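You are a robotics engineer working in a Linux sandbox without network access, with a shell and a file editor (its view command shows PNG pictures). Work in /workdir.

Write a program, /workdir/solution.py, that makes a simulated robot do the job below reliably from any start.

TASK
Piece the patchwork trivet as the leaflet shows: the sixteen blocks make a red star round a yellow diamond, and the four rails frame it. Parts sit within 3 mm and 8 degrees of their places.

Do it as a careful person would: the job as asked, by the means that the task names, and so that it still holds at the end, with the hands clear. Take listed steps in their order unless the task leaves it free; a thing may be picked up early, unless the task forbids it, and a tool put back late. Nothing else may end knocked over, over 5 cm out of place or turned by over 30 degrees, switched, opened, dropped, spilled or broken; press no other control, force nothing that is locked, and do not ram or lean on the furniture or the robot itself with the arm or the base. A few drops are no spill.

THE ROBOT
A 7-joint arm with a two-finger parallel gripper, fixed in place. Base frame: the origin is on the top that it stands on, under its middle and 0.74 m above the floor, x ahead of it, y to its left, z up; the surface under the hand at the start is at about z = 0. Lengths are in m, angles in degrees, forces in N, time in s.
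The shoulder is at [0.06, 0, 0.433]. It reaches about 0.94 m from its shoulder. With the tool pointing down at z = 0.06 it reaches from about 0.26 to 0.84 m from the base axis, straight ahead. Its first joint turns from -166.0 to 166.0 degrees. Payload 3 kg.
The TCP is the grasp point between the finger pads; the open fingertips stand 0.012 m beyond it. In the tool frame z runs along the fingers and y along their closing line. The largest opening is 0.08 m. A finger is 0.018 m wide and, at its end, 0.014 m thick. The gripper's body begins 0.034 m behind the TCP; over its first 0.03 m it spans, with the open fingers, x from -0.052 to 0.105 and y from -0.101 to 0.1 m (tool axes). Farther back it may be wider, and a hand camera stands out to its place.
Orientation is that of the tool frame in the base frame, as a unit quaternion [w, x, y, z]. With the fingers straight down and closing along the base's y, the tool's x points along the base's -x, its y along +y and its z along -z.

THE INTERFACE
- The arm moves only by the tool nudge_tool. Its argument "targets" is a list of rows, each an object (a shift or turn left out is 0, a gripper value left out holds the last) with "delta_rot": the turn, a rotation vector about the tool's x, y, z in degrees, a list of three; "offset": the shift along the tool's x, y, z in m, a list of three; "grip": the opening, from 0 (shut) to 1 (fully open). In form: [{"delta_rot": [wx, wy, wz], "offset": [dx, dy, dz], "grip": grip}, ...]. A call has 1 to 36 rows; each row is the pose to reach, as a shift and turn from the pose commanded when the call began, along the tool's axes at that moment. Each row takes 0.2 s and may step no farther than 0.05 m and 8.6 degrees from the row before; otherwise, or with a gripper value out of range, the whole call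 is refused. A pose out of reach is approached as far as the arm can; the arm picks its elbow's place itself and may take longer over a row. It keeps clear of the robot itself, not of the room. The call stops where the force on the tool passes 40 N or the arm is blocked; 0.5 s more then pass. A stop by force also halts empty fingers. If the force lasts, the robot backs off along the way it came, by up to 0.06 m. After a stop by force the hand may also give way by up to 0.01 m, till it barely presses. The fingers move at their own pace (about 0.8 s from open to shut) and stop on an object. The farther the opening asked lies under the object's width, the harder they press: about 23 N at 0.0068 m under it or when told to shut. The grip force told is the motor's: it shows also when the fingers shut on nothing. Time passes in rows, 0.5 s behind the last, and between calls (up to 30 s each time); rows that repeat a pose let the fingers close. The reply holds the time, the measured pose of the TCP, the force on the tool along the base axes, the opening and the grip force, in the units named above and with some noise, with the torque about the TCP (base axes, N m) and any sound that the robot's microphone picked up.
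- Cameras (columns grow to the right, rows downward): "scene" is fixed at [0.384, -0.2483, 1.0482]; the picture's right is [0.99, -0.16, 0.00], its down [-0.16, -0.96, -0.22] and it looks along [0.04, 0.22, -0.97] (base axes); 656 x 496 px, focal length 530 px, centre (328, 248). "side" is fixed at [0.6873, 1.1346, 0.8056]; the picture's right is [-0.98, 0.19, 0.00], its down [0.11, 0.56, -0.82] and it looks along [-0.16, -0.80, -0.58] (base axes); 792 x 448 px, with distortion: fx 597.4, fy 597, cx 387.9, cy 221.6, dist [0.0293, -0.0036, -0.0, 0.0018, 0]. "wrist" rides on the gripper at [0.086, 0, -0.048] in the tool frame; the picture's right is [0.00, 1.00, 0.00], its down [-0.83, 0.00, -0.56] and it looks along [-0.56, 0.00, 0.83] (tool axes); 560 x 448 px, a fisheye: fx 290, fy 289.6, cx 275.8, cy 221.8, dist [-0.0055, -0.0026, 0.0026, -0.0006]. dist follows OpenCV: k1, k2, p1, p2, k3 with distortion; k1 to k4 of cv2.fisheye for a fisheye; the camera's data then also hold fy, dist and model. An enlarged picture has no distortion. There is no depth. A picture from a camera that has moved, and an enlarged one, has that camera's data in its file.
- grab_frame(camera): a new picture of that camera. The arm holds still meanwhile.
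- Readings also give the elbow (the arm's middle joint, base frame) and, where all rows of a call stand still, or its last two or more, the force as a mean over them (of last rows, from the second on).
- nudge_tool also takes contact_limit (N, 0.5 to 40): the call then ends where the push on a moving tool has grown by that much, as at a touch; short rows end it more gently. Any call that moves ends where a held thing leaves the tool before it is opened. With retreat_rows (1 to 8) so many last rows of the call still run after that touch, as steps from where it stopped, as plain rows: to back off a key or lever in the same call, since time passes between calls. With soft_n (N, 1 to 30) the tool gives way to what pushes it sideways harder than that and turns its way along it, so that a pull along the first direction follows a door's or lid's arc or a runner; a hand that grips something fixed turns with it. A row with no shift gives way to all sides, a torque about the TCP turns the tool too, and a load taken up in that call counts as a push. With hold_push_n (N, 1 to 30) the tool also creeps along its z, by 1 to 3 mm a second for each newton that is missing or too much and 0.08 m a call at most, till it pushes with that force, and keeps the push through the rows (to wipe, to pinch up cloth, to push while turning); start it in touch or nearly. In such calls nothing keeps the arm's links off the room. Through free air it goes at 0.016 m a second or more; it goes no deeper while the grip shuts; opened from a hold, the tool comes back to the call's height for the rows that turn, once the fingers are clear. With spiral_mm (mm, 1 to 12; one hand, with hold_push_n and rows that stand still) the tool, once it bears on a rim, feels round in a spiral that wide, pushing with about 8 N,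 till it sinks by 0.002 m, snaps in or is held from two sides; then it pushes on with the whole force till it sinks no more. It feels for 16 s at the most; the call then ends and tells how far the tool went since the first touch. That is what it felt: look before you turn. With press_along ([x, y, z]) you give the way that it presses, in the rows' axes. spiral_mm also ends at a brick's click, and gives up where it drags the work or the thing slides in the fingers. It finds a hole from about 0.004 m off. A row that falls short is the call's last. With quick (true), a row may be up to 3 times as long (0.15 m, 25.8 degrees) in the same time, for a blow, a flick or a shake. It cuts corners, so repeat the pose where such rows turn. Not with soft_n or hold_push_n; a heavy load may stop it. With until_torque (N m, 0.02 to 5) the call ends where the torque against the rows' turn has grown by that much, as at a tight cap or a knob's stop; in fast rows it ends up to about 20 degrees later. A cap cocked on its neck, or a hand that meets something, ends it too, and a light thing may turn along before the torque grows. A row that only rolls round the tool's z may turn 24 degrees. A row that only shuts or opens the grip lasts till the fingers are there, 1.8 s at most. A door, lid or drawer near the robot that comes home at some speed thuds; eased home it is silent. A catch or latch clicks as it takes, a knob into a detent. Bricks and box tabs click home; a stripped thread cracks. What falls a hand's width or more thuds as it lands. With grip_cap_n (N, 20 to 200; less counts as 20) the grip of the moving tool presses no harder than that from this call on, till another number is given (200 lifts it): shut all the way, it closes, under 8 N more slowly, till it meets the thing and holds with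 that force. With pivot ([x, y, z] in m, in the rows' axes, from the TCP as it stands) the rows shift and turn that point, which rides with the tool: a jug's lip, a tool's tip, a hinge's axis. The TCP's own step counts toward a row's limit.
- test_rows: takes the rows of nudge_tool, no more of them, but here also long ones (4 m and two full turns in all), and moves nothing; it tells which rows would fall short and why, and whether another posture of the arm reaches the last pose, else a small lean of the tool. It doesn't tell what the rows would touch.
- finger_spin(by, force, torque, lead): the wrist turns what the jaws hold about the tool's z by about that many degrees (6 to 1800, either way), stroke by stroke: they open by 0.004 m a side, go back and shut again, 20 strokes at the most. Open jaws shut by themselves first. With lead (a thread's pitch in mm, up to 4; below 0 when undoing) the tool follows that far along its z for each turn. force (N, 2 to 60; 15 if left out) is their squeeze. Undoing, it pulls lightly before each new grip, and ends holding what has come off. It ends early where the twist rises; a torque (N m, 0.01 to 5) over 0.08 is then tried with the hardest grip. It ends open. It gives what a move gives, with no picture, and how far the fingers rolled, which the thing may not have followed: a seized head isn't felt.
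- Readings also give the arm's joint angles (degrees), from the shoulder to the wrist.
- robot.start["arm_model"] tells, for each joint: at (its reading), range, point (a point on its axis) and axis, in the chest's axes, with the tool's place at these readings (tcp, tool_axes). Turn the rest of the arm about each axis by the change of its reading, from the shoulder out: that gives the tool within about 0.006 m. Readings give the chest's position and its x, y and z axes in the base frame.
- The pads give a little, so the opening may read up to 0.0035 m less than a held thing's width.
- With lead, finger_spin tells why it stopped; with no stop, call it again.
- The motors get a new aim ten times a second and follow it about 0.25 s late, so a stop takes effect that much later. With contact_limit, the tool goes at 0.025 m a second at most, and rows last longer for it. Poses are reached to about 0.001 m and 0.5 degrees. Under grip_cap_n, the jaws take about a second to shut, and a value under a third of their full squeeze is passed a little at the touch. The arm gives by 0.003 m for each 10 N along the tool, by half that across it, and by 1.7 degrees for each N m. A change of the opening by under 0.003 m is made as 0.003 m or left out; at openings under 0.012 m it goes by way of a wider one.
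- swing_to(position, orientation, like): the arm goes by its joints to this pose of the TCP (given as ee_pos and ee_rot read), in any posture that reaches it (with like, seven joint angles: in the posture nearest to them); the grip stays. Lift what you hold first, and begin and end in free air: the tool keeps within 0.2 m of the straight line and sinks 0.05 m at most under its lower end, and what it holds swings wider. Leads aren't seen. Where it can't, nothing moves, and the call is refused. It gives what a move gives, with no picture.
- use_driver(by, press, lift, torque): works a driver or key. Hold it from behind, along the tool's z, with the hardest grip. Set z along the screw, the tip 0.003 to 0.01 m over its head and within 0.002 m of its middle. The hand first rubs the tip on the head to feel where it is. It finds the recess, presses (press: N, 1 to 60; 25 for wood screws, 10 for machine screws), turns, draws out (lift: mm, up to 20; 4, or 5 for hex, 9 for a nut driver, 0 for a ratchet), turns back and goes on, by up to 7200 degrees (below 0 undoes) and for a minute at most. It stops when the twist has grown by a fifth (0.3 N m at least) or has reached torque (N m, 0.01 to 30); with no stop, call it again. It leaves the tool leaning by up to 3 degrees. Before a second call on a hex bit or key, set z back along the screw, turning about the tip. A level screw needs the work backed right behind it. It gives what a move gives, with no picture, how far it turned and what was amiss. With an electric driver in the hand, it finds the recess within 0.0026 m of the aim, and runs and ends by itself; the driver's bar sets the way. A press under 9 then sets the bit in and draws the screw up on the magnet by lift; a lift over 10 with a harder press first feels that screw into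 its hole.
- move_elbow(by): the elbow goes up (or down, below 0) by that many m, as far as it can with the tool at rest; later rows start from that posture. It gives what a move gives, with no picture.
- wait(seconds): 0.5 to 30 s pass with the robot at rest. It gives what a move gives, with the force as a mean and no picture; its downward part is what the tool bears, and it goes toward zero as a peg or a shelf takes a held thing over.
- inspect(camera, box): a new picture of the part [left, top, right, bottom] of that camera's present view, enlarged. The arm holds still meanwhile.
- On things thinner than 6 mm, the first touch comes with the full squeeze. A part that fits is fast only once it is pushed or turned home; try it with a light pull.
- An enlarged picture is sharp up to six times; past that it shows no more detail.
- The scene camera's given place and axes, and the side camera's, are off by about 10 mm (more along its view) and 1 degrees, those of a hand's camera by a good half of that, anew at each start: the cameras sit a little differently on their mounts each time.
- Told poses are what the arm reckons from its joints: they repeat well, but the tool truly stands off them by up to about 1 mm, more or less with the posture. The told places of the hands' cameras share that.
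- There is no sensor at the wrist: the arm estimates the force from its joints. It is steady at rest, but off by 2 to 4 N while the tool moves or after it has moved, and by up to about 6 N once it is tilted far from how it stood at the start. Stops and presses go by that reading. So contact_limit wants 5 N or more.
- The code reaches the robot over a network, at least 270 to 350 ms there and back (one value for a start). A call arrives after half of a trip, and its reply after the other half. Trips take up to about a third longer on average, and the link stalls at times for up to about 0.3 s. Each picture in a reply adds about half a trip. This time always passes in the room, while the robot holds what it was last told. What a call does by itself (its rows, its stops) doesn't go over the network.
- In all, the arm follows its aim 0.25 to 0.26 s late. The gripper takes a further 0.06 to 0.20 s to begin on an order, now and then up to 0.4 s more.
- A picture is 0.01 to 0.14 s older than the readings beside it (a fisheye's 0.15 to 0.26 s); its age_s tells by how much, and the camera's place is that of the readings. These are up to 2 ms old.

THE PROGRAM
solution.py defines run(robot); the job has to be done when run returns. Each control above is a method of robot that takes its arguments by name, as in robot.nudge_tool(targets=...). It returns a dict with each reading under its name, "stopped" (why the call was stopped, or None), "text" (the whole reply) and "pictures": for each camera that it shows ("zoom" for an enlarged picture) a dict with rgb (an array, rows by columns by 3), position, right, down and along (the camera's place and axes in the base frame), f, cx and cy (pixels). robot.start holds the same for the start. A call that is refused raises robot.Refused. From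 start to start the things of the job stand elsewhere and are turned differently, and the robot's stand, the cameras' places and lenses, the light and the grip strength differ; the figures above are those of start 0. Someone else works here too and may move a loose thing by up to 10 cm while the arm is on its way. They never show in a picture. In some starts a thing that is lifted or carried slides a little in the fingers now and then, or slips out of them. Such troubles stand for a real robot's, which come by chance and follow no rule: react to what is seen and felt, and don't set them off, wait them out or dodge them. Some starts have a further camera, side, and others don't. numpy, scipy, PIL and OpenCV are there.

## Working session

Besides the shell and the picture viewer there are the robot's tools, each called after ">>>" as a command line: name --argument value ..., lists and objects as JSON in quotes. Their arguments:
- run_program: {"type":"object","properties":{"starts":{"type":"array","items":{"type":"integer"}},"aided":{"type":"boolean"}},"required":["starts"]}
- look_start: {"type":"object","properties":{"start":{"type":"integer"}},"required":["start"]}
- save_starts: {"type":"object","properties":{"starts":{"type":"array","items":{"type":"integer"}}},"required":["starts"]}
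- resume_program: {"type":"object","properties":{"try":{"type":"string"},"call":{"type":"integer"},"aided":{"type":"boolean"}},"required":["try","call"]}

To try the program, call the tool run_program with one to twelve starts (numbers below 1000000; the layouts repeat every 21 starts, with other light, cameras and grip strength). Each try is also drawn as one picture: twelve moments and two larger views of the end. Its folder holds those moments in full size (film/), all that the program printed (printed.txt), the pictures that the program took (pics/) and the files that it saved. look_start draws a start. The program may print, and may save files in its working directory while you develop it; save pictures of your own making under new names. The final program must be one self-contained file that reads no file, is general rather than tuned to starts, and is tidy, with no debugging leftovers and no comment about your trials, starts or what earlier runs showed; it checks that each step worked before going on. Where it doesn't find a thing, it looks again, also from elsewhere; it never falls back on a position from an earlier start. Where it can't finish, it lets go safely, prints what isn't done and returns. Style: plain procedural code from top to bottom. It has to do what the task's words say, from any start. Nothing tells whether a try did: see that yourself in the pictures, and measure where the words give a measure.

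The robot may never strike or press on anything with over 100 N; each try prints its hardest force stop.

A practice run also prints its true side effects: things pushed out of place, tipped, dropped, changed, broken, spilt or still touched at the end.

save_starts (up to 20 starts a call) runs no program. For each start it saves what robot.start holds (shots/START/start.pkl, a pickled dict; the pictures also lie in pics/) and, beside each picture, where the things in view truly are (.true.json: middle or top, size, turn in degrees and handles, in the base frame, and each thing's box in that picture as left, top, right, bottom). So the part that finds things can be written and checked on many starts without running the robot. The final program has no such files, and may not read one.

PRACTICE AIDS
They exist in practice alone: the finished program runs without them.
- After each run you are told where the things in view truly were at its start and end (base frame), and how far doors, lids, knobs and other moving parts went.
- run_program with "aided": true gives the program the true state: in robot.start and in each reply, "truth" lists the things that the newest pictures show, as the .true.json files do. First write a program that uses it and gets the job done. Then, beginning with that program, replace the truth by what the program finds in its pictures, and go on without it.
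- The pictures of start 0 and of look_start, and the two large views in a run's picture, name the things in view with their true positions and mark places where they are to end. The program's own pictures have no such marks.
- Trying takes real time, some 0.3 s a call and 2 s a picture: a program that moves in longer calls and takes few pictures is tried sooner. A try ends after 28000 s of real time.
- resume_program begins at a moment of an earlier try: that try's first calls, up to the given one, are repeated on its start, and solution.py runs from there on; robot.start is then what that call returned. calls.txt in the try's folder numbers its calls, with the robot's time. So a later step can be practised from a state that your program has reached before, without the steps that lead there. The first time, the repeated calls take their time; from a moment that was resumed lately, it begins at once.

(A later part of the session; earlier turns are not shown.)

```bash
cd /workdir && cat src/d_map.py src/e_parts.py
```

```text
# ---------------------------------------------------------------- a height map of what stands about

MAP_HALF, MAP_STEP, GRID_CELLS = 1.2, 0.005, 260
LOW_TOP, UNSEEN_TOP = 0.036, 0.31  # the parts stay under the first; all else is taken to reach the second until mapped


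def stereo_points(first, second):
    """Points on what two neighbouring views both show."""
    a, b = camera_of(first)[:3, 3], camera_of(second)[:3, 3]
    base, step = np.linalg.norm(b - a), 0.0018
    along = (b - a) / base
    up = np.array([0, 0, 1]) - along[2] * along
    up /= np.linalg.norm(up)
    plane = np.eye(4)
    plane[:3, :3], plane[:3, 3] = np.column_stack([along, np.cross(up, along), up]), (a + b) / 2 - up * a[2]
    (left, valid_left), (right, valid_right) = (plan_view(v, plane, 0.56, step) for v in (first, second))
    matcher = cv2.StereoSGBM_create(-16, 112, 7, P1=1200, P2=9000, disp12MaxDiff=1, preFilterCap=31,
                                    uniquenessRatio=12, speckleWindowSize=250, speckleRange=1)
    shift = matcher.compute(left, right) / 16.0
    row, column = np.nonzero((shift > -15) & (cv2.erode(valid_left.astype(np.uint8), np.ones((9, 9))) > 0))
    shift = shift[row, column]
    keep = cv2.erode(valid_right.astype(np.uint8), np.ones((9, 9)))[row, np.clip(column - shift, 0, len(left) - 1).astype(int)] > 0
    middle = (len(left) - 1) / 2
    ground = carry(plane, np.column_stack([column - middle, row - middle, 0 * row]) * step)
    return (ground + (a - ground) * (shift * step / (shift * step + base))[:, None])[keep]


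def level_out(points):
    """The points shifted up or down so that the table among them lies at height 0."""
    low = points[np.abs(points[:, 2]) < 0.025][::7]
    if len(low) < 500:
        return points
    middle = low.mean(0)
    terms = np.column_stack([(low - middle)[:, :2], np.ones(len(low))])
    plane = np.array([0, 0, np.percentile(low[:, 2], 25)])
    for band in (0.005, 0.004, 0.003, 0.003, 0.002, 0.002):
        above = low[:, 2] - terms @ plane
        near = (above < band) & (above > -2 * band)
        plane += np.linalg.solve(terms[near].T @ terms[near] + np.diag([1, 1, 1]), terms[near].T @ above[near])
    return points - np.outer((points - middle)[:, :2] @ plane[:2] + plane[2], (0, 0, 1))


def map_cell(points):
    cell = ((points[..., :2] + MAP_HALF) / MAP_STEP).astype(int)
    return tuple(np.moveaxis(np.clip(cell, 0, int(2 * MAP_HALF / MAP_STEP) - 1), -1, 0))


def height_map(views):
    """Per cell, the greatest height that two pairs of views agree on, and the median over all pairs.

    False matches pile up on dark, even surfaces, so a low thing must also show in the median close by.
    """
    size = int(2 * MAP_HALF / MAP_STEP)
    layers = []
    for first, second in zip(views, views[1:]):
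        points = level_out(stereo_points(first, second))
        layer = np.full((size, size), -1.0, np.float32)
        np.maximum.at(layer, map_cell(points), points[:, 2])
        layers.append(ndimage.median_filter(layer, 3))
    layers = np.sort(layers, axis=0)
    count = np.maximum((layers > -1).sum(0), 2)
    high, median = layers[-2], np.take_along_axis(layers, -(count[None] // 2) - 1, 0)[0]
    backed = ndimage.maximum_filter(median, 5) + 0.002
    return np.where((high < 0.12) & (backed > -0.5), np.minimum(high, backed), high), median


def build_map(views):
    """Keep the heights, and a grid of distances to everything that is taller than the parts."""
    heights, surface = height_map(views)
    ticks = (np.arange(len(heights)) + 0.5) * MAP_STEP - MAP_HALF
    x, y = np.meshgrid(ticks, ticks, indexing="ij")
    heights[(x < PLATE[1][0] + 0.03) & (y > PLATE[0][1] - 0.03) & (y < PLATE[1][1] + 0.03)] = -1
    tall = ndimage.binary_opening(heights > LOW_TOP, np.ones((2, 2)))
    patches, _ = ndimage.label(tall)
    tall &= np.bincount(patches.ravel())[patches] > 30
    tops = np.where(tall, heights, 0)
    towering = ndimage.binary_opening(tops > 0.18, np.ones((3, 3)))
    tops[(heights == -1) & (ndimage.distance_transform_edt(~towering) * MAP_STEP < 0.07)] = 0.32
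    corner = np.array(map_cell(S["board"][:3, 3])) - GRID_CELLS // 2
    corner = np.clip(corner, 0, len(heights) - GRID_CELLS)
    tops = tops[corner[0]:corner[0] + GRID_CELLS, corner[1]:corner[1] + GRID_CELLS]
    solid = np.minimum(tops, 0.33)[..., None] > (np.arange(84) + 0.5) * MAP_STEP
    distance = ndimage.distance_transform_edt(~solid).astype(np.float32) - 0.5
    distance[solid] = 0.5 - ndimage.distance_transform_cdt(solid, "chessboard")[solid]
    surface[heights == -1] = -1
    S["floor"] = MAT_THICK * ndimage.binary_dilation((surface > MAT_THICK / 2) | (surface == -1), iterations=2)
    S.update(heights=surface, distances=distance * MAP_STEP, grid_origin=np.append(corner * MAP_STEP - MAP_HALF, 0) + MAP_STEP / 2)


def unmap_parts():
    """Fill in the heights under the loose parts from what is round them, as they will not stay there."""
    covered = np.zeros(S["heights"].shape, bool)
    for part in S["parts"]:
        covered[map_cell(part_points(part["kind"], part["at"]))] = True
    covered = ndimage.binary_dilation(covered, np.ones((3, 3)), iterations=3)
    S["heights"] = S["heights"][tuple(ndimage.distance_transform_edt(covered, return_distances=False, return_indices=True))]


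def tall_distance(points):
    if "distances" not in S:
        return points[..., 2] - UNSEEN_TOP
    cells = np.moveaxis((points - S["grid_origin"]) / MAP_STEP, -1, 0)
    above = np.maximum(points[..., 2] - S["distances"].shape[2] * MAP_STEP, 0)
    return ndimage.map_coordinates(S["distances"], cells, order=1, mode="nearest") + above


def floor_distance(points):
    """Height above the table, or above a mat where there may be one."""
    return points[..., 2] - (S["floor"][map_cell(points)] if "floor" in S else MAT_THICK)


def in_sight(eye, point):
    """Whether nothing tall, nor the robot's stand, is between the eye and the point."""
    line = point + (eye - point) * np.linspace(0.06, 1, 40)[:, None]
    return min(tall_distance(line).min() + 0.004, stand_distance(line).min()) > 0


# ---------------------------------------------------------------- blocks and rails in pictures

def block_top(kind, half):
    """The edges of a block's top: its four sides, and the seam between its two colours."""
    edges = [turned(segment((-half, half, 0), (half, half, 0), (0, -1, 0), 14, 0.15), side) for side in range(0, 360, 90)]
    if kind in ("red", "blue"):
        edges.append(segment((-half, half, 0), (half, -half, 0), (0.707, 0.707, 0), 14, 0.15))
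    return np.concatenate(edges)


def block_model(view, kind):
    top = block_top(kind, PAINT_HALF if kind in ("red", "blue") else (PAINT_HALF + BLOCK_HALF) / 2)
    socket = [(circle(0, SOCKET_RADIUS), lightness(view["rgb"]), 0.04)] if kind == "blank" else []
    groups = [(top, colours_of(view), 2.5)] + socket
    return lambda T: groups


def held_block_model(view, kind):
    """The fingers hide a held block's sides, so the outline of the flank that faces the camera has to tell its distance."""
    top, colour, half, foot = block_top(kind, PAINT_HALF), colours_of(view), BLOCK_HALF, BLOCK_CHAMFER - BLOCK_THICK
    flank = np.concatenate([segment((half, -half, foot), (half, half, foot), (0, 0, 1), 14, 0.15)]
                           + [segment((half, y, 0), (half, y, foot), (0, -np.sign(y), 0), 10, 0.2) for y in (-half, half)])

    def model(T):
        x, y, _ = carry(inverse(T), camera_of(view)[:3, 3])
        return [(np.concatenate([top, turned(flank, 90 * round(np.degrees(np.arctan2(y, x)) / 90))]), colour, 2.5)]
    return model


def colour_at(view, T, points, percentile=50):
    uv = project(view, carry(T, points))[None]
    seen = sample(usable_pixels(view), uv, cv2.INTER_NEAREST)[0] > 0
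    return np.percentile(sample(view["rgb"], uv)[0][seen], percentile, axis=0) if seen.sum() > len(points) / 3 else None


def name_block(view, T):
    """The kind of the block whose top is at T, and T turned to its coloured corner; (None, T) if it is no block."""
    patch = np.array([(x, y, 0) for y in (0.01, 0.014, 0.018) for x in np.linspace(0.005 - y, y - 0.005, 5)])
    quarters = [colour_at(view, T @ spin(90 * k), patch) for k in range(4)]
    if any(q is None for q in quarters):
        return None, T
    quarters = np.array(quarters, float)
    red, warm = ratio(quarters, 0, 1), ratio(quarters, 1, 2)
    for k in range(4):
        own, other = [k, k - 1], [k - 2, k - 3]
        if red[own].min() > red[other].max() + 0.08 and red[other].max() < 0.09 and warm[own].max() < 0.15 \
                and quarters[other, 1].min() > 1.2 * quarters[own, 1].max():
            return "red", T @ spin(90 * k)
        if warm[own].max() < -0.05 and red[own].max() < 0 and warm[other].min() > warm[own].max() + 0.2 and red[other].min() > -0.03:
            return "blue", T @ spin(90 * k)
    around, middle = colour_at(view, T, circle(0, 0.034)[:, 0]), colour_at(view, T, circle(0, 0.003)[:, 0], 15)
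    if around is None or middle is None or np.ptp(red) > 0.05 or np.ptp(warm) > 0.08 or quarters[:, 1].min() < 0.65 * quarters[:, 1].max():
        return None, T
    if middle[1] < 0.7 * quarters[:, 1].min():
        return "blank" if -0.01 < red.mean() < 0.14 and 0.04 < warm.mean() < 0.3 else None, T
    if -0.04 < red.mean() < 0.09 and -0.05 < warm.mean() < 0.2 and quarters[:, 1].mean() > 0.9 * around[1]:
        return "cream", T
    return None, T


def block_shapes(view, plane, half):
    """Rough poses of bright squares and of red or blue half squares of a block's size."""
    step = 0.001
    rgb, valid = plan_view(view, plane, half, step)
    rgb = cv2.GaussianBlur(rgb, (0, 0), 0.8)
    area = (2 * PAINT_HALF / step) ** 2
    layers = ((ratio(rgb, 0, 1), np.arange(0.12, 0.55, 0.06), 3), (ratio(rgb, 2, 0), np.arange(0.04, 0.45, 0.07), 3),
              (rgb.min(2), np.geomspace(55, 245, 14), 4))
    found = []
    for layer, levels, corners in layers:
        for level in levels:
            mask = cv2.morphologyEx(((layer > level) & valid).astype(np.uint8), cv2.MORPH_OPEN, np.ones((3, 3), np.uint8))
            for outline in cv2.findContours(mask, cv2.RETR_LIST, cv2.CHAIN_APPROX_SIMPLE)[0]:
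                size = cv2.contourArea(outline)
                if not 0.55 < size / area * (2 if corners == 3 else 1) < 1.5:
                    continue
                if corners == 4:
                    centre, sides, turn = cv2.minAreaRect(outline)
                    fill = size / (sides[0] * sides[1]) if min(sides) > 0.72 * max(sides) else 0
                else:
                    hull, tips = cv2.minEnclosingTriangle(outline.astype(np.float32))
                    tips = tips.reshape(3, 2)
                    lengths = np.linalg.norm(np.roll(tips, 1, 0) - np.roll(tips, 2, 0), axis=1)
                    a, b = np.delete(tips, lengths.argmax(), 0)
                    centre, turn = (a + b) / 2, np.degrees(np.arctan2(*(a - b)[::-1])) + 45
                    fill = size / hull if 1.15 < lengths.max() / lengths.min() < 1.8 else 0
                if fill > 0.8:
                    found.append((fill, pose(plan_point(plane, rgb, step, centre), (0, 0, turn + yaw_of(plane)))))
    shapes = []
    for _, T in sorted(found, key=lambda item: -item[0]):
        if all(apart(T, other) > 0.012 for other in shapes):
            shapes.append(T)
    return shapes


def rail_model(view):
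    rgb, colour = cv2.GaussianBlur(view["rgb"], (0, 0), 0.6), colours_of(view)
    hue = np.dstack([ratio(rgb, 0, 2), ratio(rgb, 0, 1)])
    length, width = RAIL_HALF
    end = segment((length, -width, 0), (length, width, 0), (-1, 0, 0), 6, 0.23)
    side = segment((-length, width - 0.00015, 0), (length, width - 0.00015, 0), (0, -1, 0), 40, 0.03)
    foot = segment((-length, width, -RAIL_THICK), (length, width, -RAIL_THICK), (0, -1, 0), 30, 0.03)

    def model(T):
        eye = carry(inverse(T), camera_of(view)[:3, 3])
        groups = []
        for turn, x in ((0, HOLE_X), (180, -HOLE_X)):
            groups.append((np.concatenate([turned(end, turn), turned(side, turn), circle(x, HOLE_RADIUS)]), colour, 2.0))
            if turned(eye, -turn)[1] > width + 0.004:
                groups.append((turned(foot, turn), hue, 0.01))
        return groups
    return model


def dark_spots(rgb, valid):
    """The pixels of round, dark spots in wood, in a plan view with steps of a millimetre."""
    light = cv2.GaussianBlur(lightness(rgb), (0, 0), 1.3)
    kernels = np.ones((13, 13)), np.ones((1, 17)), np.ones((17, 1)), np.eye(13), np.eye(13)[::-1]
    depth = np.min([cv2.morphologyEx(light, cv2.MORPH_BLACKHAT, np.uint8(kernel)) for kernel in kernels], 0)
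    depth = cv2.GaussianBlur(depth, (0, 0), 1.5)
    spots = (depth > 0.16) & (depth == cv2.dilate(depth, np.ones((15, 15)))) & valid & (cv2.blur(ratio(rgb, 0, 1), (17, 17)) > 0.01)
    return np.argwhere(spots)[:, ::-1].astype(float)


def holed_shapes(view, plane, half):
    """Rough poses of rails (brown bars with two dark holes the right way apart) and of blanks (squares round one)."""
    step = 0.001
    rgb, valid = plan_view(view, plane, half, step)
    spots, shapes = dark_spots(rgb, valid), []
    light, brown = cv2.GaussianBlur(lightness(rgb), (0, 0), 1.3), cv2.blur(ratio(rgb, 0, 1), (3, 3))
    smooth = cv2.GaussianBlur(rgb.astype(np.float32), (0, 0), 1.5)
    edges = np.minimum(np.linalg.norm(np.dstack(np.gradient(smooth, axis=(0, 1))), axis=2), 12)
    square = box_points((-BLOCK_HALF, -BLOCK_HALF, 0), (BLOCK_HALF, BLOCK_HALF, 0.001), 0.002) / step
    square = square[np.abs(square[:, :2]).max(1) > BLOCK_HALF / step - 0.1]
    squares = np.array([turned(square, turn)[:, :2] for turn in range(0, 90, 3)])
    for i, a in enumerate(spots):
        if np.ptp(sample(light, a + circle(0, 0.013 / step)[None, :, 0, :2])) < 0.3:
            turn = 3 * sample(edges, a + squares).mean(1).argmax()
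            shapes.append(("blank", pose(plan_point(plane, rgb, step, a), (0, 0, turn + yaw_of(plane)))))
        for b in spots[:i][abs(np.linalg.norm(spots[:i] - a, axis=1) * step / (2 * HOLE_X) - 1) < 0.13]:
            line = (a + (b - a) * np.r_[-0.12:-0.06:3j, 0.08:0.92:30j, 1.06:1.12:3j][:, None])[None]
            if sample(brown, line).min() > 0.03 and np.ptp(sample(light, line)) < 0.8:
                turn = np.degrees(np.arctan2(*(b - a)[::-1]))
                shapes.append(("rail", pose(plan_point(plane, rgb, step, (a + b) / 2), (0, 0, turn + yaw_of(plane)))))
    return shapes


def hole_contrast(view, T, x):
    """How much a rail's hole differs from the wood round it, nearly all the way round."""
    uv = project(view, carry(T, [circle(x, radius)[:, 0] for radius in (0.0028, 0.0062)]))
    inner, outer = np.log(sample(view["rgb"], uv) + np.float32(20))
    return np.percentile(np.linalg.norm(inner - outer, axis=1) * sample(usable_pixels(view), uv, cv2.INTER_NEAREST).all(0), 35)


def fit_part(view, kind, T, reaches, spread, slack, held=False):
    """The part's pose near T, and how well it fits. A rail's sides fit anywhere along them, so a hole must show too."""
    model = rail_model(view) if kind == "rail" else held_block_model(view, kind) if held else block_model(view, kind)
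    T, share = fit_edges(view, T, model, reaches, spread, (), slack)
    if kind == "rail" and max(hole_contrast(view, T, x) for x in (-HOLE_X, HOLE_X)) < 0.15:
        return T, 0.0
    return T, share


def along_sight(T, eye, rise):
    """T slid along the line of sight until its top has risen by so much."""
    ray = eye - T[:3, 3]
    return pose(ray * rise / (ray @ T[:3, 2])) @ T


def measure_part(view, kind, T):
    """The part of this kind near T as the picture shows it, or None if it is not there."""
    eye = camera_of(view)[:3, 3]
    distance = np.linalg.norm(eye - T[:3, 3])
    reaches, spread = (0.005, 0.003, 0.0015), (0.01, 0.01, 0.01 if distance < 0.3 else 0.002)
    roll, slack = (0.3, 0.0011) if kind == "rail" else (10, 0.0004)
    flat, flat_share = fit_part(view, kind, levelled(T, T[2, 3]), reaches, (*spread, 0.01, 0.01, 10), slack)
    T, share = fit_part(view, kind, T, reaches, (*spread, roll, 10, 10), slack)
    if flat_share > share - (0.15 if kind in ("rail", "blank") else 0.05) or kind == "blank" and flat_share > 0.6:
        T, share = flat, max(share, flat_share)
    if share < 0.6 or not -0.008 < T[2, 3] - S["level"] < 0.05 or not in_sight(eye, T[:3, 3]):
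        return None
    if kind != "rail":
        name, T = name_block(view, T)
        if name != kind:
            return None
    if not over_board(kind, T):
        T = along_sight(T, eye, np.clip(T[2, 3], BLOCK_THICK, BLOCK_THICK + MAT_THICK if distance > 0.2 else None) - T[2, 3])
    return {"kind": kind, "at": T, "doubt": distance / share, "eye": eye}


def over_board(kind, T):
    local = carry(inverse(S["board"]), part_points(kind, T))
    return np.abs(local[:, :2]).max(1).min() < BOARD_HALF - 0.006


def find_parts(view, near, half):
    """The blocks and rails that a picture shows within half of near, seated ones apart."""
    plane = pose((near[0], near[1], S["level"] + 0.01))
    guesses = [name_block(view, T) for T in block_shapes(view, plane, half)]
    guesses += holed_shapes(view, plane, half + 0.08)
    parts = []
    for kind, T in guesses:
        part = kind and measure_part(view, kind, T)
        if part and not is_seated(part) and all(apart(part["at"], other["at"]) > 0.012 for other in parts):
            parts.append(part)
    return parts


def in_seated_part(T):
    return any(box_distance(T[:3, 3], *box) < 0.004 for box in seated_boxes(S["board"]))


def lies_at(seat, part):
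    """Whether the part, which may have been seen at a wrong distance, lies over the seat and is turned as that asks."""
    at, period = part["at"], 360 / len(like_turns(part["kind"]))
    if "eye" in part:
        at = along_sight(at, part["eye"], S["level"] + BLOCK_THICK - at[2, 3])
    at = inverse(S["board"] @ seat["at"]) @ at
    fitting = part["kind"] == seat["kind"] or part["kind"] == "tumbled" and seat["kind"] != "rail"
    return fitting and apart(at, np.eye(4)) < 0.006 and abs(wrap(yaw_of(at), period)) < 13


def is_seated(part):
    """Whether a sighting is of a seated part, or of a pattern that seated parts make."""
    return in_seated_part(part["at"]) or any(seat["filled"] and lies_at(seat, part) for seat in S["seats"])


def meeting_point(eyes, points, pull):
    """Where the lines from the eyes through the points meet; pull draws that towards the usual height of a part's top."""
    weight = np.diag([0, 0, pull])
    total = weight @ (0, 0, S["level"] + 0.009)
    for eye, ray in zip(eyes, np.subtract(points, eyes)):
        across = np.eye(3) - np.outer(ray, ray) / (ray @ ray)
        weight, total = weight + across, total + across @ eye
    return np.linalg.solve(weight, total)


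def agreed_parts(sightings):
    """The parts that several views agree on."""
    parts = []
    for best in sorted(sightings, key=lambda part: part["doubt"]):
        same = [part for part in sightings if part["kind"] == best["kind"] and apart(part["at"], best["at"]) < 0.016]
        if len(same) > 1 and all(apart(best["at"], part["at"]) > 0.02 for part in parts):
            point = meeting_point([part["eye"] for part in same], [part["at"][:3, 3] for part in same], 0.03)
            parts.append({"kind": best["kind"], "at": pose(point, (0, 0, yaw_of(best["at"]))), "doubt": 0.22})
    return parts


def remember(sightings):
    """Add the sightings to the list of loose parts, or bring its entries up to date."""
    for seen in sightings:
        known = [part for part in S["parts"] if apart(part["at"], seen["at"]) < 0.018]
        if not known:
            S["parts"].append(seen)
        elif seen["doubt"] < 1.1 * known[0]["doubt"] or seen["kind"] != known[0]["kind"] or apart(known[0]["at"], seen["at"]) > 0.008:
            known[0].update(seen)


def forget(part):
    S["parts"] = [other for other in S["parts"] if other is not part]
```

```bash
cd /workdir && cat src/e_tumbled.py src/f_arm.py
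```

```text
# ---------------------------------------------------------------- parts that have fallen, and lean or stand on an edge

CORNERS = np.array(list(itertools.product((-1, 1), repeat=3)))
CORNER_PAIRS = np.array([(a, b) for a, b in itertools.combinations(range(8), 2) if a ^ b in (1, 2, 4)])
BLOCK_EXTENT = np.array([BLOCK_HALF, BLOCK_HALF, BLOCK_THICK / 2]) - 0.0004  # to the middle of the chamfers
DIRECTIONS = 12


def strange_edges(view):
    """For each direction, every pixel's distance from the nearest edge of that direction that no known thing explains."""
    rgb = cv2.GaussianBlur(np.sqrt(view["rgb"] * np.float32(255)), (0, 0), 1.0)
    dx, dy = cv2.Sobel(rgb, -1, 1, 0), cv2.Sobel(rgb, -1, 0, 1)
    edges = (cv2.Canny(dx.astype(np.int16), dy.astype(np.int16), 14, 30, L2gradient=True) > 0) & (usable_pixels(view) > 0)
    angle = np.degrees(np.arctan2(2 * (dx * dy).sum(2), (dx * dx - dy * dy).sum(2))) / 2 + 90
    known = np.zeros(edges.shape, np.uint8)
    for T, low, high in board_boxes(S["board"]) + [box_of(part["kind"], part["at"]) for part in S["parts"]]:
        corners = project(view, carry(T, np.where(CORNERS > 0, high, low))).clip(-2e4, 2e4).round().astype(np.int32)
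        top = [pair for pair in CORNER_PAIRS if (CORNERS[pair, 2] > 0).all()]
        cv2.polylines(known, list(corners[top + [(3, 5)]]), False, 1, 5)
    edges &= known == 0
    return np.array([cv2.distanceTransform(np.uint8(~edges | (abs(wrap(angle - 180 * k / DIRECTIONS, 180)) > 16)), cv2.DIST_L2, 3)
                     for k in range(DIRECTIONS)])


def outline_score(view, distances, centres, turns, tolerance):
    """For blocks at these centres and turns: the share of their visible edges that lie on strange edges of the picture."""
    axes, eye = turns.as_matrix(), camera_of(view)[:3, 3]
    corners = project(view, centres[:, None] + (CORNERS * BLOCK_EXTENT) @ axes.transpose(0, 2, 1))
    local_eye = ((eye - centres)[:, None] @ axes)[:, 0]
    faces = CORNERS[CORNER_PAIRS].mean(1)
    visible = (local_eye[:, None] * faces > BLOCK_EXTENT).any(2)
    a, b = corners[:, CORNER_PAIRS[:, 0]], corners[:, CORNER_PAIRS[:, 1]]
    weight = visible * np.linalg.norm(b - a, axis=2) ** 0.5
    direction = np.round(np.arctan2((b - a)[..., 1], (b - a)[..., 0]) / np.pi * DIRECTIONS).astype(int) % DIRECTIONS
    pixels = tolerance * view["focal"][0] / np.linalg.norm(local_eye, axis=1, keepdims=True)
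    score = 0
    for share in (0.15, 0.5, 0.85):
        u, v = np.moveaxis((a + share * (b - a) + 0.5).astype(int).clip(0, np.array(distances.shape[:0:-1]) - 1), -1, 0)
        score = score + (weight / (1 + (distances[direction, v, u] / pixels) ** 2)).sum(1)
    return score / (3 * weight.sum(1))


def tumbled_block(views, point):
    """The pose of a block not known so far, in any attitude, that the views best agree on near the point; None if they show none.

    Random poses are scored, and the best of them are varied by ever smaller steps.
    """
    random, maps = np.random.default_rng(0), [strange_edges(view) for view in views]
    boxes = board_boxes(S["board"]) + loose_boxes()
    centres = point * (1, 1, 0) + random.uniform((-0.13, -0.13, 0.007), (0.13, 0.13, 0.05), (300000, 3))
    turns = Rotation.from_quat(random.normal(size=(len(centres), 4)))
    for step, keep in zip(np.geomspace(0.006, 0.0005, 12), np.geomspace(3000, 20, 12).astype(int)):
        lowest = centres[:, 2] - np.abs(turns.as_matrix()[:, 2]) @ BLOCK_EXTENT
        room = np.minimum.reduce([low_distance(centres, boxes), tall_distance(centres) - 0.008, stand_distance(centres)])
        possible = np.flatnonzero((lowest > -0.002 - step) & (lowest < 0.03) & (room > 0.004 - step))
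        if not len(possible):
            return None
        centres, turns = centres[possible], turns[possible]
        scores = np.prod([outline_score(view, edges, centres, turns, max(0.7 * step, 0.001)) for view, edges in zip(views, maps)], 0)
        best = np.argsort(-scores)[:keep]
        T, score = pose(centres[best[0]], turns[best[0]].as_rotvec(degrees=True)), scores[best[0]] ** (1 / len(views))
        best = np.resize(best, max(5 * keep, 3000))
        noise = random.normal(size=(len(best), 6)) * (np.arange(len(best)) >= keep)[:, None] * step / 2
        centres, turns = centres[best] + noise[:, :3], Rotation.from_rotvec(noise[:, 3:] / 0.02) * turns[best]
    return T @ pose(turn=(180 * (T[2, 2] < 0), 0, 0)) @ pose((0, 0, BLOCK_THICK / 2)) if score > 0.55 else None


def has_fallen(part):
    """Whether the part leans, and so was measured from several sides; one picture or a touch would not improve on that."""
    return part["doubt"] == 0


def strange_brown(view):
    """1 where the picture has the hue of a rail's top and no known rail is, 0 where it has not, and 0.3 where it cannot tell."""
    rgb = cv2.GaussianBlur(view["rgb"], (0, 0), 0.8)
    red, warm = ratio(rgb, 0, 1), ratio(rgb, 1, 2)
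    usable = usable_pixels(view) > 0
    table = usable & (red > 0.05) & (warm > red + 0.03)
    least = np.median((red - warm)[table]) + 0.045 if table.sum() > 1000 else -0.03
    brown = np.float32((red > 0.045) & (red < 0.25) & (red - warm > least))
    brown[~usable] = 0.3
    rails = [box for box in seated_boxes(S["board"]) + loose_boxes() if box[2][0] > BLOCK_HALF + 0.01]
    for T, low, high in rails:
        corners = project(view, carry(T, np.where(CORNERS > 0, high, low))).clip(-2e4, 2e4).round().astype(np.int32)
        cv2.fillConvexPoly(brown, cv2.convexHull(corners), 0.3)
    return brown


def strip_points(strips, along, across):
    """Points on strips (x, y, z, yaw, pitch, half width), given in half lengths along them and half widths across."""
    x, y, z, yaw, pitch, half = strips.T[..., None]
    u, v = np.multiply(along, RAIL_HALF[0]), np.multiply(across, half)
    return np.stack([x + u * np.cos(yaw) - v * np.sin(yaw), y + u * np.sin(yaw) + v * np.cos(yaw), z + u * pitch], -1)


def brown_share(view, brown, points):
    u, v = np.moveaxis((project(view, points) + 0.5).astype(int).clip(0, np.array(brown.shape[::-1]) - 1), -1, 0)
    return brown[v, u].mean(-1)


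def fallen_rail(views, point):
    """The pose of the top of a rail not known so far, whichever side it lies on; None if the views show none near the point.

    As for a tumbled block, random strips are scored and varied: they should be brown all along, and their surroundings not.
    """
    random, maps = np.random.default_rng(0), [strange_brown(view) for view in views]
    centres = point * (1, 1, 0) + random.uniform((-0.2, -0.2, 0.012), (0.2, 0.2, 0.055), (200000, 3))
    centres = centres[np.mean([brown_share(view, brown, centres[:, None]) for view, brown in zip(views, maps)], 0) > 0.7]
    if not len(centres):
        return None
    strips = np.hstack([random.choice(centres, 60000), random.uniform((0, -0.15, 0.007), (np.pi, 0.15, 0.011), (60000, 3))])
    ticks = np.linspace(-0.97, 0.97, 12)
    for step, keep in zip(np.geomspace(0.006, 0.0004, 14), np.geomspace(1000, 20, 14).astype(int)):
        strips[:, 5] = strips[:, 5].clip(0.0065, 0.012)
        middle, edge = strip_points(strips, ticks, 0), np.tile([-1, 1], 6)
        inner, outer = strip_points(strips, ticks, 0.85 * edge), strip_points(strips, ticks, -1.15 * edge)
        ends = strip_points(strips, np.tile([-1.03, 1.03], 2), np.repeat([-0.5, 0.5], 2))
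        scores = 0
        for view, brown in zip(views, maps):
            brown = cv2.GaussianBlur(brown, (0, 0), max(0.7, 0.4 * step * view["focal"][0] / 0.25))
            shares = [brown_share(view, brown, points) for points in (middle, inner, outer, ends)]
            scores = scores + np.dot((0.5, 0.5, -0.5, -0.25), shares) / len(views)
        clear = np.minimum(middle[..., 2] - S["heights"][map_cell(middle)] - 0.006, tall_distance(middle) + 0.002)
        scores *= (np.median(clear, 1) > 0) & (middle[..., 2].min(1) > 0.01)
        best = np.argsort(-scores)[:keep]
        (*at, yaw, pitch, _), score = strips[best[0]], scores[best[0]]
        best = np.resize(best, 4000)
        strips = strips[best] + random.normal(size=(4000, 6)) * (np.arange(4000) >= keep)[:, None] * step * (0.7, 0.7, 0.5, 6, 6, 0.2)
    S["dbg"] = score, strips[0, 5]
    return pose(at, (0, 0, np.degrees(yaw))) @ pose(turn=(0, -np.degrees(pitch), 0)) if score > 0.5 else None


# ---------------------------------------------------------------- the arm's kinematics

def load_arm(start):
    model, chest = start["arm_model"], np.array(start["chest position"])
    points, axes = np.array(model["point"]) + chest, np.array(model["axis"])
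    axes /= np.linalg.norm(axes, axis=1, keepdims=True)
    twists = np.zeros((7, 4, 4))
    for twist, point, axis in zip(twists, points, axes):
        twist[:3, :3], twist[:3, 3] = np.cross(np.eye(3), axis), np.cross(point, axis)
    tool = pose(model["tcp"] + chest)
    tool[:3, :3] = Rotation.from_matrix(np.transpose(model["tool_axes"])).as_matrix()
    wrist, forearm, across = points[4], -axes[4], axes[5]
    balls = [(4, wrist + forearm * a + across * b, r) for a, b, r in (
        (0, 0, 0.056), (0, 0.075, 0.058), (0.08, 0.09, 0.046), (0.16, 0.07, 0.05), (0.24, 0.01, 0.06), (0.33, 0, 0.062))]
    balls += [(6, carry(tool, at), r) for *at, r in (
        (0, 0, -0.14, 0.047), (0, 0, -0.2, 0.047), (0, 0, -0.255, 0.047), (0.03, -0.06, -0.135, 0.034))]
    S["arm"] = {"points": points, "axes": axes, "twists": twists, "tool": tool, "balls": balls,
                "at": np.array(model["at"]), "limits": np.transpose(model["range"])}


def chain(joints):
    """For joint angles (N, 7): how each link has moved from the model's posture, and the hand's pose."""
    arm, T, links = S["arm"], np.eye(4), []
    for twist, angle in zip(arm["twists"], np.radians(joints - arm["at"]).T[..., None, None]):
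        T = T @ (np.eye(4) + np.sin(angle) * twist + (1 - np.cos(angle)) * (twist @ twist))
        links.append(T)
    return links, T @ arm["tool"]


def solve_arm(hands, joints, elbow_up=False):
    """Joint angles near the given ones that reach the poses and keep off the limits, and which of them do."""
    arm = S["arm"]
    low, high = arm["limits"] + [[8], [-8]]
    upright = np.array([0, 0, 2e-5, 0, 0, 0, 0])
    for step in range(30):
        links, reached = chain(joints)
        turn = Rotation.from_matrix(hands[:, :3, :3] @ reached[:, :3, :3].transpose(0, 2, 1)).as_rotvec()
        error = np.hstack([hands[:, :3, 3] - reached[:, :3, 3], 0.3 * turn])
        axes = np.stack([T[:, :3, :3] @ axis for T, axis in zip(links, arm["axes"])], 1)
        points = np.stack([T[:, :3, :3] @ point + T[:, :3, 3] for T, point in zip(links, arm["points"])], 1)
        slopes = np.concatenate([np.cross(axes, reached[:, None, :3, 3] - points), 0.3 * axes], 2)
        excess = np.radians(np.clip(joints, low, high) - joints)
        pull = upright * (elbow_up and step < 22)
        weight = 0.02 * (excess != 0) + pull + (2e-3 if step < 8 else 1e-4)
        wish = slopes @ error[..., None] + (0.02 * excess - pull * np.radians(joints))[..., None]
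        change = np.linalg.solve(slopes @ slopes.transpose(0, 2, 1) + weight[..., None] * np.eye(7), wish)[..., 0]
        joints = joints + np.degrees(change) / np.maximum(1, np.abs(change).max(1, keepdims=True) / 0.4)
    return joints, (np.abs(error).max(1) < 0.001) & (np.abs(excess).max(1) < 0.06)


def first_guesses(hands):
    """Postures to solve from: the plain one, with the last joint wound either way, and the wrist flipped either way."""
    angle, guesses = azimuth(hands[:, :3, 3]), []
    for aside, flip, wound in ((0, 0, 20), (0, 0, -110), (20, 145, -45), (-20, -145, -45)):
        last = wrap(angle + aside + 180 - yaw_of(hands) - flip - wound / 2 + 22) + wound / 2 - 22
        guesses.append(np.column_stack(np.broadcast_arrays(angle + aside, 30, 0, 135, flip, 20, last)))
    return np.array(guesses, float)


# ---------------------------------------------------------------- room round the hand

BODY_POINTS = np.vstack([box_points(low, high, 0.019) for low, high in HAND_BOXES])
FINGER_POINTS = np.vstack([box_points((-0.009, 0, -0.009), (0.009, 0.0145, TIP), 0.009),
                           box_points((-0.0105, 0.01, -0.034), (0.0105, 0.027, -0.017), 0.018)])


def part_points(kind, T):
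    return carry(T, box_points(*box_of(kind, T)[1:], 0.015))


def finger_points(hands, opening):
    finger = FINGER_POINTS + np.reshape(opening, (-1, 1, 1)) * (0, 0.5, 0)
    return carry_all(hands, np.concatenate([finger, finger * (1, -1, 1)], 1))


def stand_distance(points):
    column = np.hypot(radius_of(points), np.maximum(points[..., 2] - SHOULDER[2], 0)) - COLUMN_RADIUS
    pedestal = np.maximum(np.linalg.norm(points[..., :2], axis=-1) - PEDESTAL_RADIUS, points[..., 2] - PLATE[0][2])
    return np.minimum.reduce([box_distance(points, np.eye(4), *np.array(PLATE)), column, pedestal])


def board_boxes(board):
    boxes = [(board, np.array([-BOARD_HALF, -BOARD_HALF, -BOARD_THICK]), np.array([BOARD_HALF, BOARD_HALF, 0]))]
    for (x, y), (radius, height, _) in free_pegs():
        r = radius + 0.001
        boxes.append((board @ pose((x, y, 0)), np.array([-r, -r, 0]), np.array([r, r, height])))
    return boxes + seated_boxes(board)


def loose_boxes(but=None):
    boxes = (box_of(part["kind"], part["at"]) for part in S["parts"] if part is not but)
    return [(T, low - 0.0015, high + 0.0015) for T, low, high in boxes]


def low_distance(points, boxes):
    """Distance from each point to the nearest of the boxes, where it is under 0.03."""
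    flat = points.reshape(-1, 3)
    distance = np.full(len(flat), 0.03)
    index = np.flatnonzero(flat[:, 2] < 0.085)
    x, y = flat[index, 0], flat[index, 1]
    for T, low, high in boxes:
        reach = np.linalg.norm(low) + 0.03
        near = index[(abs(x - T[0, 3]) < reach) & (abs(y - T[1, 3]) < reach)]
        if len(near):
            distance[near] = np.minimum(distance[near], box_distance(flat[near], T, low, high))
    return distance.reshape(points.shape[:-1])


def hand_room(hands, opening, load=None, touching=False, target=None, board=None):
    """Spare room round the hand's body with its load, and round the fingers, for each pose.

    load holds points of the carried part in the hand's frame; when touching, it may rest on low things.
    target is the loose part that the fingers go for; where it lies within a tall thing, the map is blurred.
    The map's heights are discounted by S["discount"].
    """
    boxes = board_boxes(S["board"] if board is None else board) if "board" in S else []
    others = boxes + loose_boxes(target)
    wary = 0.0 if S["calibrated"] else 0.015
    points = carry_all(hands, BODY_POINTS)
    body = np.minimum.reduce([low_distance(points, boxes + loose_boxes()) - 0.004, floor_distance(points) - 0.004,
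                              tall_distance(points + (0, 0, S["discount"])) - 0.007 - wary, stand_distance(points) - 0.004]).min(1)
    if load is not None:
        points = carry_all(hands, load)
        blur = max(0.006, 0.002 - tall_distance(part_points(target["kind"], target["at"])).min()) if target else 0.006
        body = np.minimum(body, np.minimum(tall_distance(points) + blur * touching, stand_distance(points) - 0.003).min(1))
        if not touching:
            body = np.minimum(body, np.minimum(low_distance(points, others), floor_distance(points)).min(1) - 0.004)
    points = finger_points(hands, opening)
    fingers = np.minimum.reduce([low_distance(points, others), points[..., 2],
                                 tall_distance(points) + 0.003 - wary, stand_distance(points) - 0.004]).min(1)
    return body, fingers


def arm_room(joints):
    links, _ = chain(joints)
    room = np.inf
    for link, centre, radius in S["arm"]["balls"]:
        points = links[link][:, :3, :3] @ centre + links[link][:, :3, 3]
        room = np.minimum(room, np.minimum(tall_distance(points) - 0.012, stand_distance(points)) - radius)
    return room


def rate_ways(ways, opening, load=None, target=None, board=None):
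    """How awkward each way is (inf if it cannot be done), and the joint angles at its start.

    A way is a few hand poses joined by straight moves, from free air down to the work.
    Poses that have failed before are shunned.
    """
    ways = np.asarray(ways)
    count = len(ways)
    opening = np.broadcast_to(opening, count)
    load = None if load is None else np.broadcast_to(load, (count, *load.shape[-2:]))
    body, fingers, alive = np.full(count, np.inf), np.full(count, np.inf), np.arange(count)
    cost, start = np.full(count, np.inf), np.zeros((count, 7))
    for k in reversed(range(ways.shape[1])):
        room = hand_room(ways[alive, k], opening[alive], None if load is None else load[alive], k > 0, target, board)
        body[alive], fingers[alive] = np.minimum(body[alive], room[0]), np.minimum(fingers[alive], room[1])
        alive = alive[(body[alive] > 0) & (fingers[alive] > 0)]
        if not len(alive):
            return cost, start
    guesses = first_guesses(ways[alive, -1])
    tiled = np.tile(ways[alive], (len(guesses), 1, 1, 1))
    joints, good = solve_arm(tiled[:, -1], guesses.reshape(-1, 7), elbow_up=True)
    room = arm_room(joints)
    for k in reversed(range(ways.shape[1] - 1)):
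        before = joints
        joints, reached = solve_arm(tiled[:, k], joints)
        good &= reached & (np.abs(joints - before).max(1) < 30)
        room = np.minimum(room, arm_room(joints))
    margin = np.abs(joints[:, None] - S["arm"]["limits"]).min((1, 2))
    posture = np.abs(joints[:, 2]) / 25 + np.abs(joints[:, 4]) / 100 + np.clip(1 - margin / 20, 0, 1) + np.clip(1 - room / 0.02, 0, 1)
    posture = np.where(good & (room > 0), posture, np.inf).reshape(len(guesses), -1)
    start[alive] = joints.reshape(len(guesses), -1, 7)[posture.argmin(0), np.arange(len(alive))]
    cost[alive] = posture.min(0) + np.clip(1 - body[alive] / 0.015, 0, 1) + np.clip(1 - fingers[alive] / 0.005, 0, 1)
    for shunned in S["shunned"]:
        gap = np.abs(ways - shunned)[..., :3, :]
        cost += 2.5 * ((gap[..., 3].max(-1) < 0.012) & (gap[..., :3].max((-2, -1)) < 0.15)).any(1)
    return cost, start


# ---------------------------------------------------------------- moving

def note(reply):
    """Keep a reply's readings, in the frame that the hand camera's places are told in. Returns why it stopped."""
    w, x, y, z = reply["ee_rot"]
    hand = pose(reply["ee_pos"] + S["shift"])
    hand[:3, :3] = Rotation.from_quat([x, y, z, w]).as_matrix()
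    S.update(hand=hand, joints=np.array(reply["joint angles"]), opening=reply["grip_width"])
    return reply["stopped"]


def holding():
    return S["opening"] > 0.012


def note_move(reply):
    """The same after a move, which must not have cost the hand its part."""
    stopped = note(reply)
    if S["held"] and (not holding() or "left the tool" in (stopped or "")):
        raise Slipped("it slipped out of the fingers")
    return stopped


def rows_through(goals, step):
    rows, last = [], np.eye(4)
    for goal in inverse(S["hand"]) @ goals:
        leg = inverse(last) @ goal
        count = int(max(np.linalg.norm(leg[:3, 3]) / step, np.linalg.norm(rotation_of(leg)) / 6)) + 1
        for share in np.arange(1, count + 1) / count:
            T = last @ pose(leg[:3, 3] * share, rotation_of(leg) * share)
            rows.append({"offset": T[:3, 3].tolist(), "delta_rot": rotation_of(T).tolist()})
        last = goal
    return rows


def move(*goals, step=0.02, **options):
    """Straight moves through the goals. Returns why the arm stopped short, if it did."""
    rows = rows_through(goals, step)
    stopped = note_move(S["robot"].nudge_tool(targets=rows[:36], **options))
    return move(goals[-1], step=step, **options) if len(rows) > 36 and not stopped else stopped


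def feel(goal, force=7, step=0.0012):
    """A slow straight move that ends at a touch. Returns whether there was one: felt, or shown by the hand staying above the goal."""
    return bool(move(goal, step=step, contact_limit=force)) or S["hand"][2, 3] > goal[2, 3] + 0.0025


def set_grip(opening):
    return note(S["robot"].nudge_tool(targets=[{"grip": float(np.clip(opening / FULL_OPEN, 0, 1))}]))


def grip_gently(width):
    """Close in small steps, and shut all the way only on a thing at least this wide. Returns whether the fingers hold one.

    Fingers that have missed would otherwise wedge it against its neighbours.
    """
    openings = np.linspace(S["opening"], width - 0.007, max(int((S["opening"] - width + 0.007) / 0.0035), 1) + 1)[1:]
    stopped = note(S["robot"].nudge_tool(targets=[{"grip": float(opening / FULL_OPEN)} for opening in openings]))
    return not stopped and S["opening"] > width - 0.004 and not set_grip(0) and S["opening"] > width - 0.004


def held_points():
    return part_points(S["held"]["kind"], S["held"]["at"]) if S["held"] else None


def room_along(postures):
    """Least spare room while the joints go straight from each posture to the next."""
    steps = [np.linspace(a, b, int((np.abs(b - a) * (1, 1, 1, 1, 0.5, 0.5, 0.25)).max()) + 2) for a, b in zip(postures, postures[1:])]
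    joints = np.vstack(steps)
    body, fingers = hand_room(chain(joints)[1], S["opening"], held_points())
    return min(body.min(), fingers.min() - 0.004, arm_room(joints).min())


def route(start, end, rise, middle, timing):
    """Postures from start to end on which the hand keeps its height.

    It may rise on the way, keep to a middle radius, and turn early or late (timing under or over 1).
    """
    a, b = chain(np.array([start, end]))[1][:, :3, 3]
    radii = radius_of(np.array([a, b]))
    legs = int(max(np.ptp(radii) / 0.15, abs(end[0] - start[0]) / 50, np.abs(end - start)[2:6].max() / 60)) + 1
    shares = np.linspace(0, 1, max(legs, 3 if middle or timing != 1 else 1) + 1)
    shares = shares if rise else shares[1:-1]
    if not len(shares):
        return [start, end]
    joints = start + (end - start) * shares[:, None]
    joints[:, 6] = start[6] + (end[6] - start[6]) * shares ** timing
    hands = chain(joints)[1]
    for hand, share in zip(hands, shares):
        radius = middle if middle and 0 < share < 1 else radii[0] + share * (radii[1] - radii[0])
        hand[:3, 3] = polar(radius, azimuth(hand[:3, 3]), a[2] + share * (b[2] - a[2]) + rise)
    return [start, *solve_arm(hands, joints)[0], end]


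def swing(hand, posture):
    x, y, z, w = Rotation.from_matrix(hand[:3, :3]).as_quat().tolist()
    stopped = note_move(S["robot"].swing_to(position=(hand[:3, 3] - S["shift"]).tolist(), orientation=[w, x, y, z], like=posture.tolist()))
    if stopped:
        raise RuntimeError(stopped)


def rise_clear():
    """Go straight up until the fingers and their load are above the parts, as far as there is room overhead."""
    load = held_points()
    lowest = carry(S["hand"], FINGER_POINTS if load is None else np.vstack([FINGER_POINTS, load]))[:, 2].min()
    hands = np.array([raised(S["hand"], height) for height in np.arange(0, max(LOW_TOP + 0.006 - lowest, 0) + 0.004, 0.005)])
    room = hand_room(hands, S["opening"], load, touching=True)[0]
    free = np.minimum.accumulate(room) > min(room[0], 0.001) - 0.001
    if free.sum() > 1:
        move(hands[free][-1], step=0.012)


def back_off():
    """Leave a cramped place by a short straight move, outwards or upwards. Returns whether there was room for one."""
    outward = np.array(polar(1, azimuth(S["hand"][:3, 3]), 0)) - (SHOULDER[0], 0, 0)
    steps = [(0.06, 0.015), (0.04, 0.04), (0, 0.05), (-0.04, 0.04)]
    for out, up in steps if radius_of(S["hand"][:3, 3]) < 0.4 else steps[::-1]:
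        hands = np.array([pose((outward * out + (0, 0, up)) * share) @ S["hand"] for share in (0, 0.25, 0.5, 0.75, 1)])
        room = np.minimum(*hand_room(hands, S["opening"], held_points()))
        if room[1:].min() > min(room[0], 0.002) - 0.001:
            return not move(hands[-1], step=0.012, contact_limit=15)
    return False


def travel(goal, joints):
    """Go through free air to the goal in the given posture, as low as there is room for and the arm allows."""
    rise_clear()
    rises = (0, 0.025, 0.06, 0.12, 0.2, 0.3)
    for attempt, lowest in enumerate((0, 1, 0, 2, 3)):
        if attempt in (2, 4):
            back_off()
        start = S["joints"]
        wanted = min(room_along([start, start]) - 0.002, room_along([joints, joints]) - 0.002, 0.006)
        routes = (route(start, joints, rise, middle, timing) for rise in rises[lowest:]
                  for middle in (None, 0.42, 0.32)[lowest % 2:] for timing in (1, 4, 0.25))
        postures = next((r for r in routes if room_along(r) > wanted), None)
        if postures is None:
            continue
        try:
            for posture, hand in zip(postures[1:], [*chain(np.array(postures))[1][1:-1], goal]):
                swing(hand, posture)
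            return
        except S["robot"].Refused:
            continue
    S["shunned"].append(goal)
    raise RuntimeError("no free route")


def look(point=None, half=None):
    """A picture from the hand camera: all of it, or enlarged to what lies within half of the point."""
    if point is None:
        picture = S["robot"].grab_frame(camera="wrist")["pictures"]["wrist"]
    else:
        lens = dict(S["lens"], told=S["hand"] @ camera_on_hand())
        rows, columns = lens["rgb"].shape[:2]
        centre = np.clip(project(lens, np.array(point)), 20, (columns - 20, rows - 20))
        span = max(47, lens["focal"][0] * np.arctan2(half, np.linalg.norm(camera_of(lens)[:3, 3] - point)))
        box = np.clip([centre - span, centre + span], 0, (columns, rows)).astype(int).ravel().tolist()
        picture = S["robot"].inspect(camera="wrist", box=box)["pictures"]["zoom"]
    view = make_view(picture, S["opening"])
    S["shift"] = S["shift"] + 0.15 * (view["hand"][:3, 3] - S["hand"][:3, 3])
    S["hand"] = view["hand"]
    return view


def viewing_pose(point, yaw, lean, distance):
    """The hand pose whose camera looks straight at the point."""
    hand = hand_pose((0, 0, 0), yaw, lean)
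    return pose(point - carry(hand @ camera_on_hand(), (0, 0, distance))) @ hand


def nearly_at(hand):
    step = inverse(S["hand"]) @ hand
    return (np.linalg.norm(step[..., :3, 3], axis=-1) < 0.025) & (Rotation.from_matrix(step[..., :3, :3]).magnitude() < np.radians(22))


def detour(hands, joints):
    """What it costs to get to each pose; staying where the hand is counts as a gain."""
    return np.where(nearly_at(hands), -0.5, np.abs(joints - S["joints"]).max(1) / 300)


def go_to_best(hands, costs):
    """Travel to the handiest of the poses that the arm can get to. Returns whether it did."""
    awkward, joints = rate_ways(np.array(hands)[:, None], S["opening"], held_points())
    total = awkward + costs + np.abs(joints - S["joints"]).max(1) / 200
    for index in np.argsort(total)[:4]:
        if np.isfinite(total[index]):
            try:
                travel(hands[index], joints[index])
                return True
            except Slipped:
                raise
            except RuntimeError:
                continue
    return False
```

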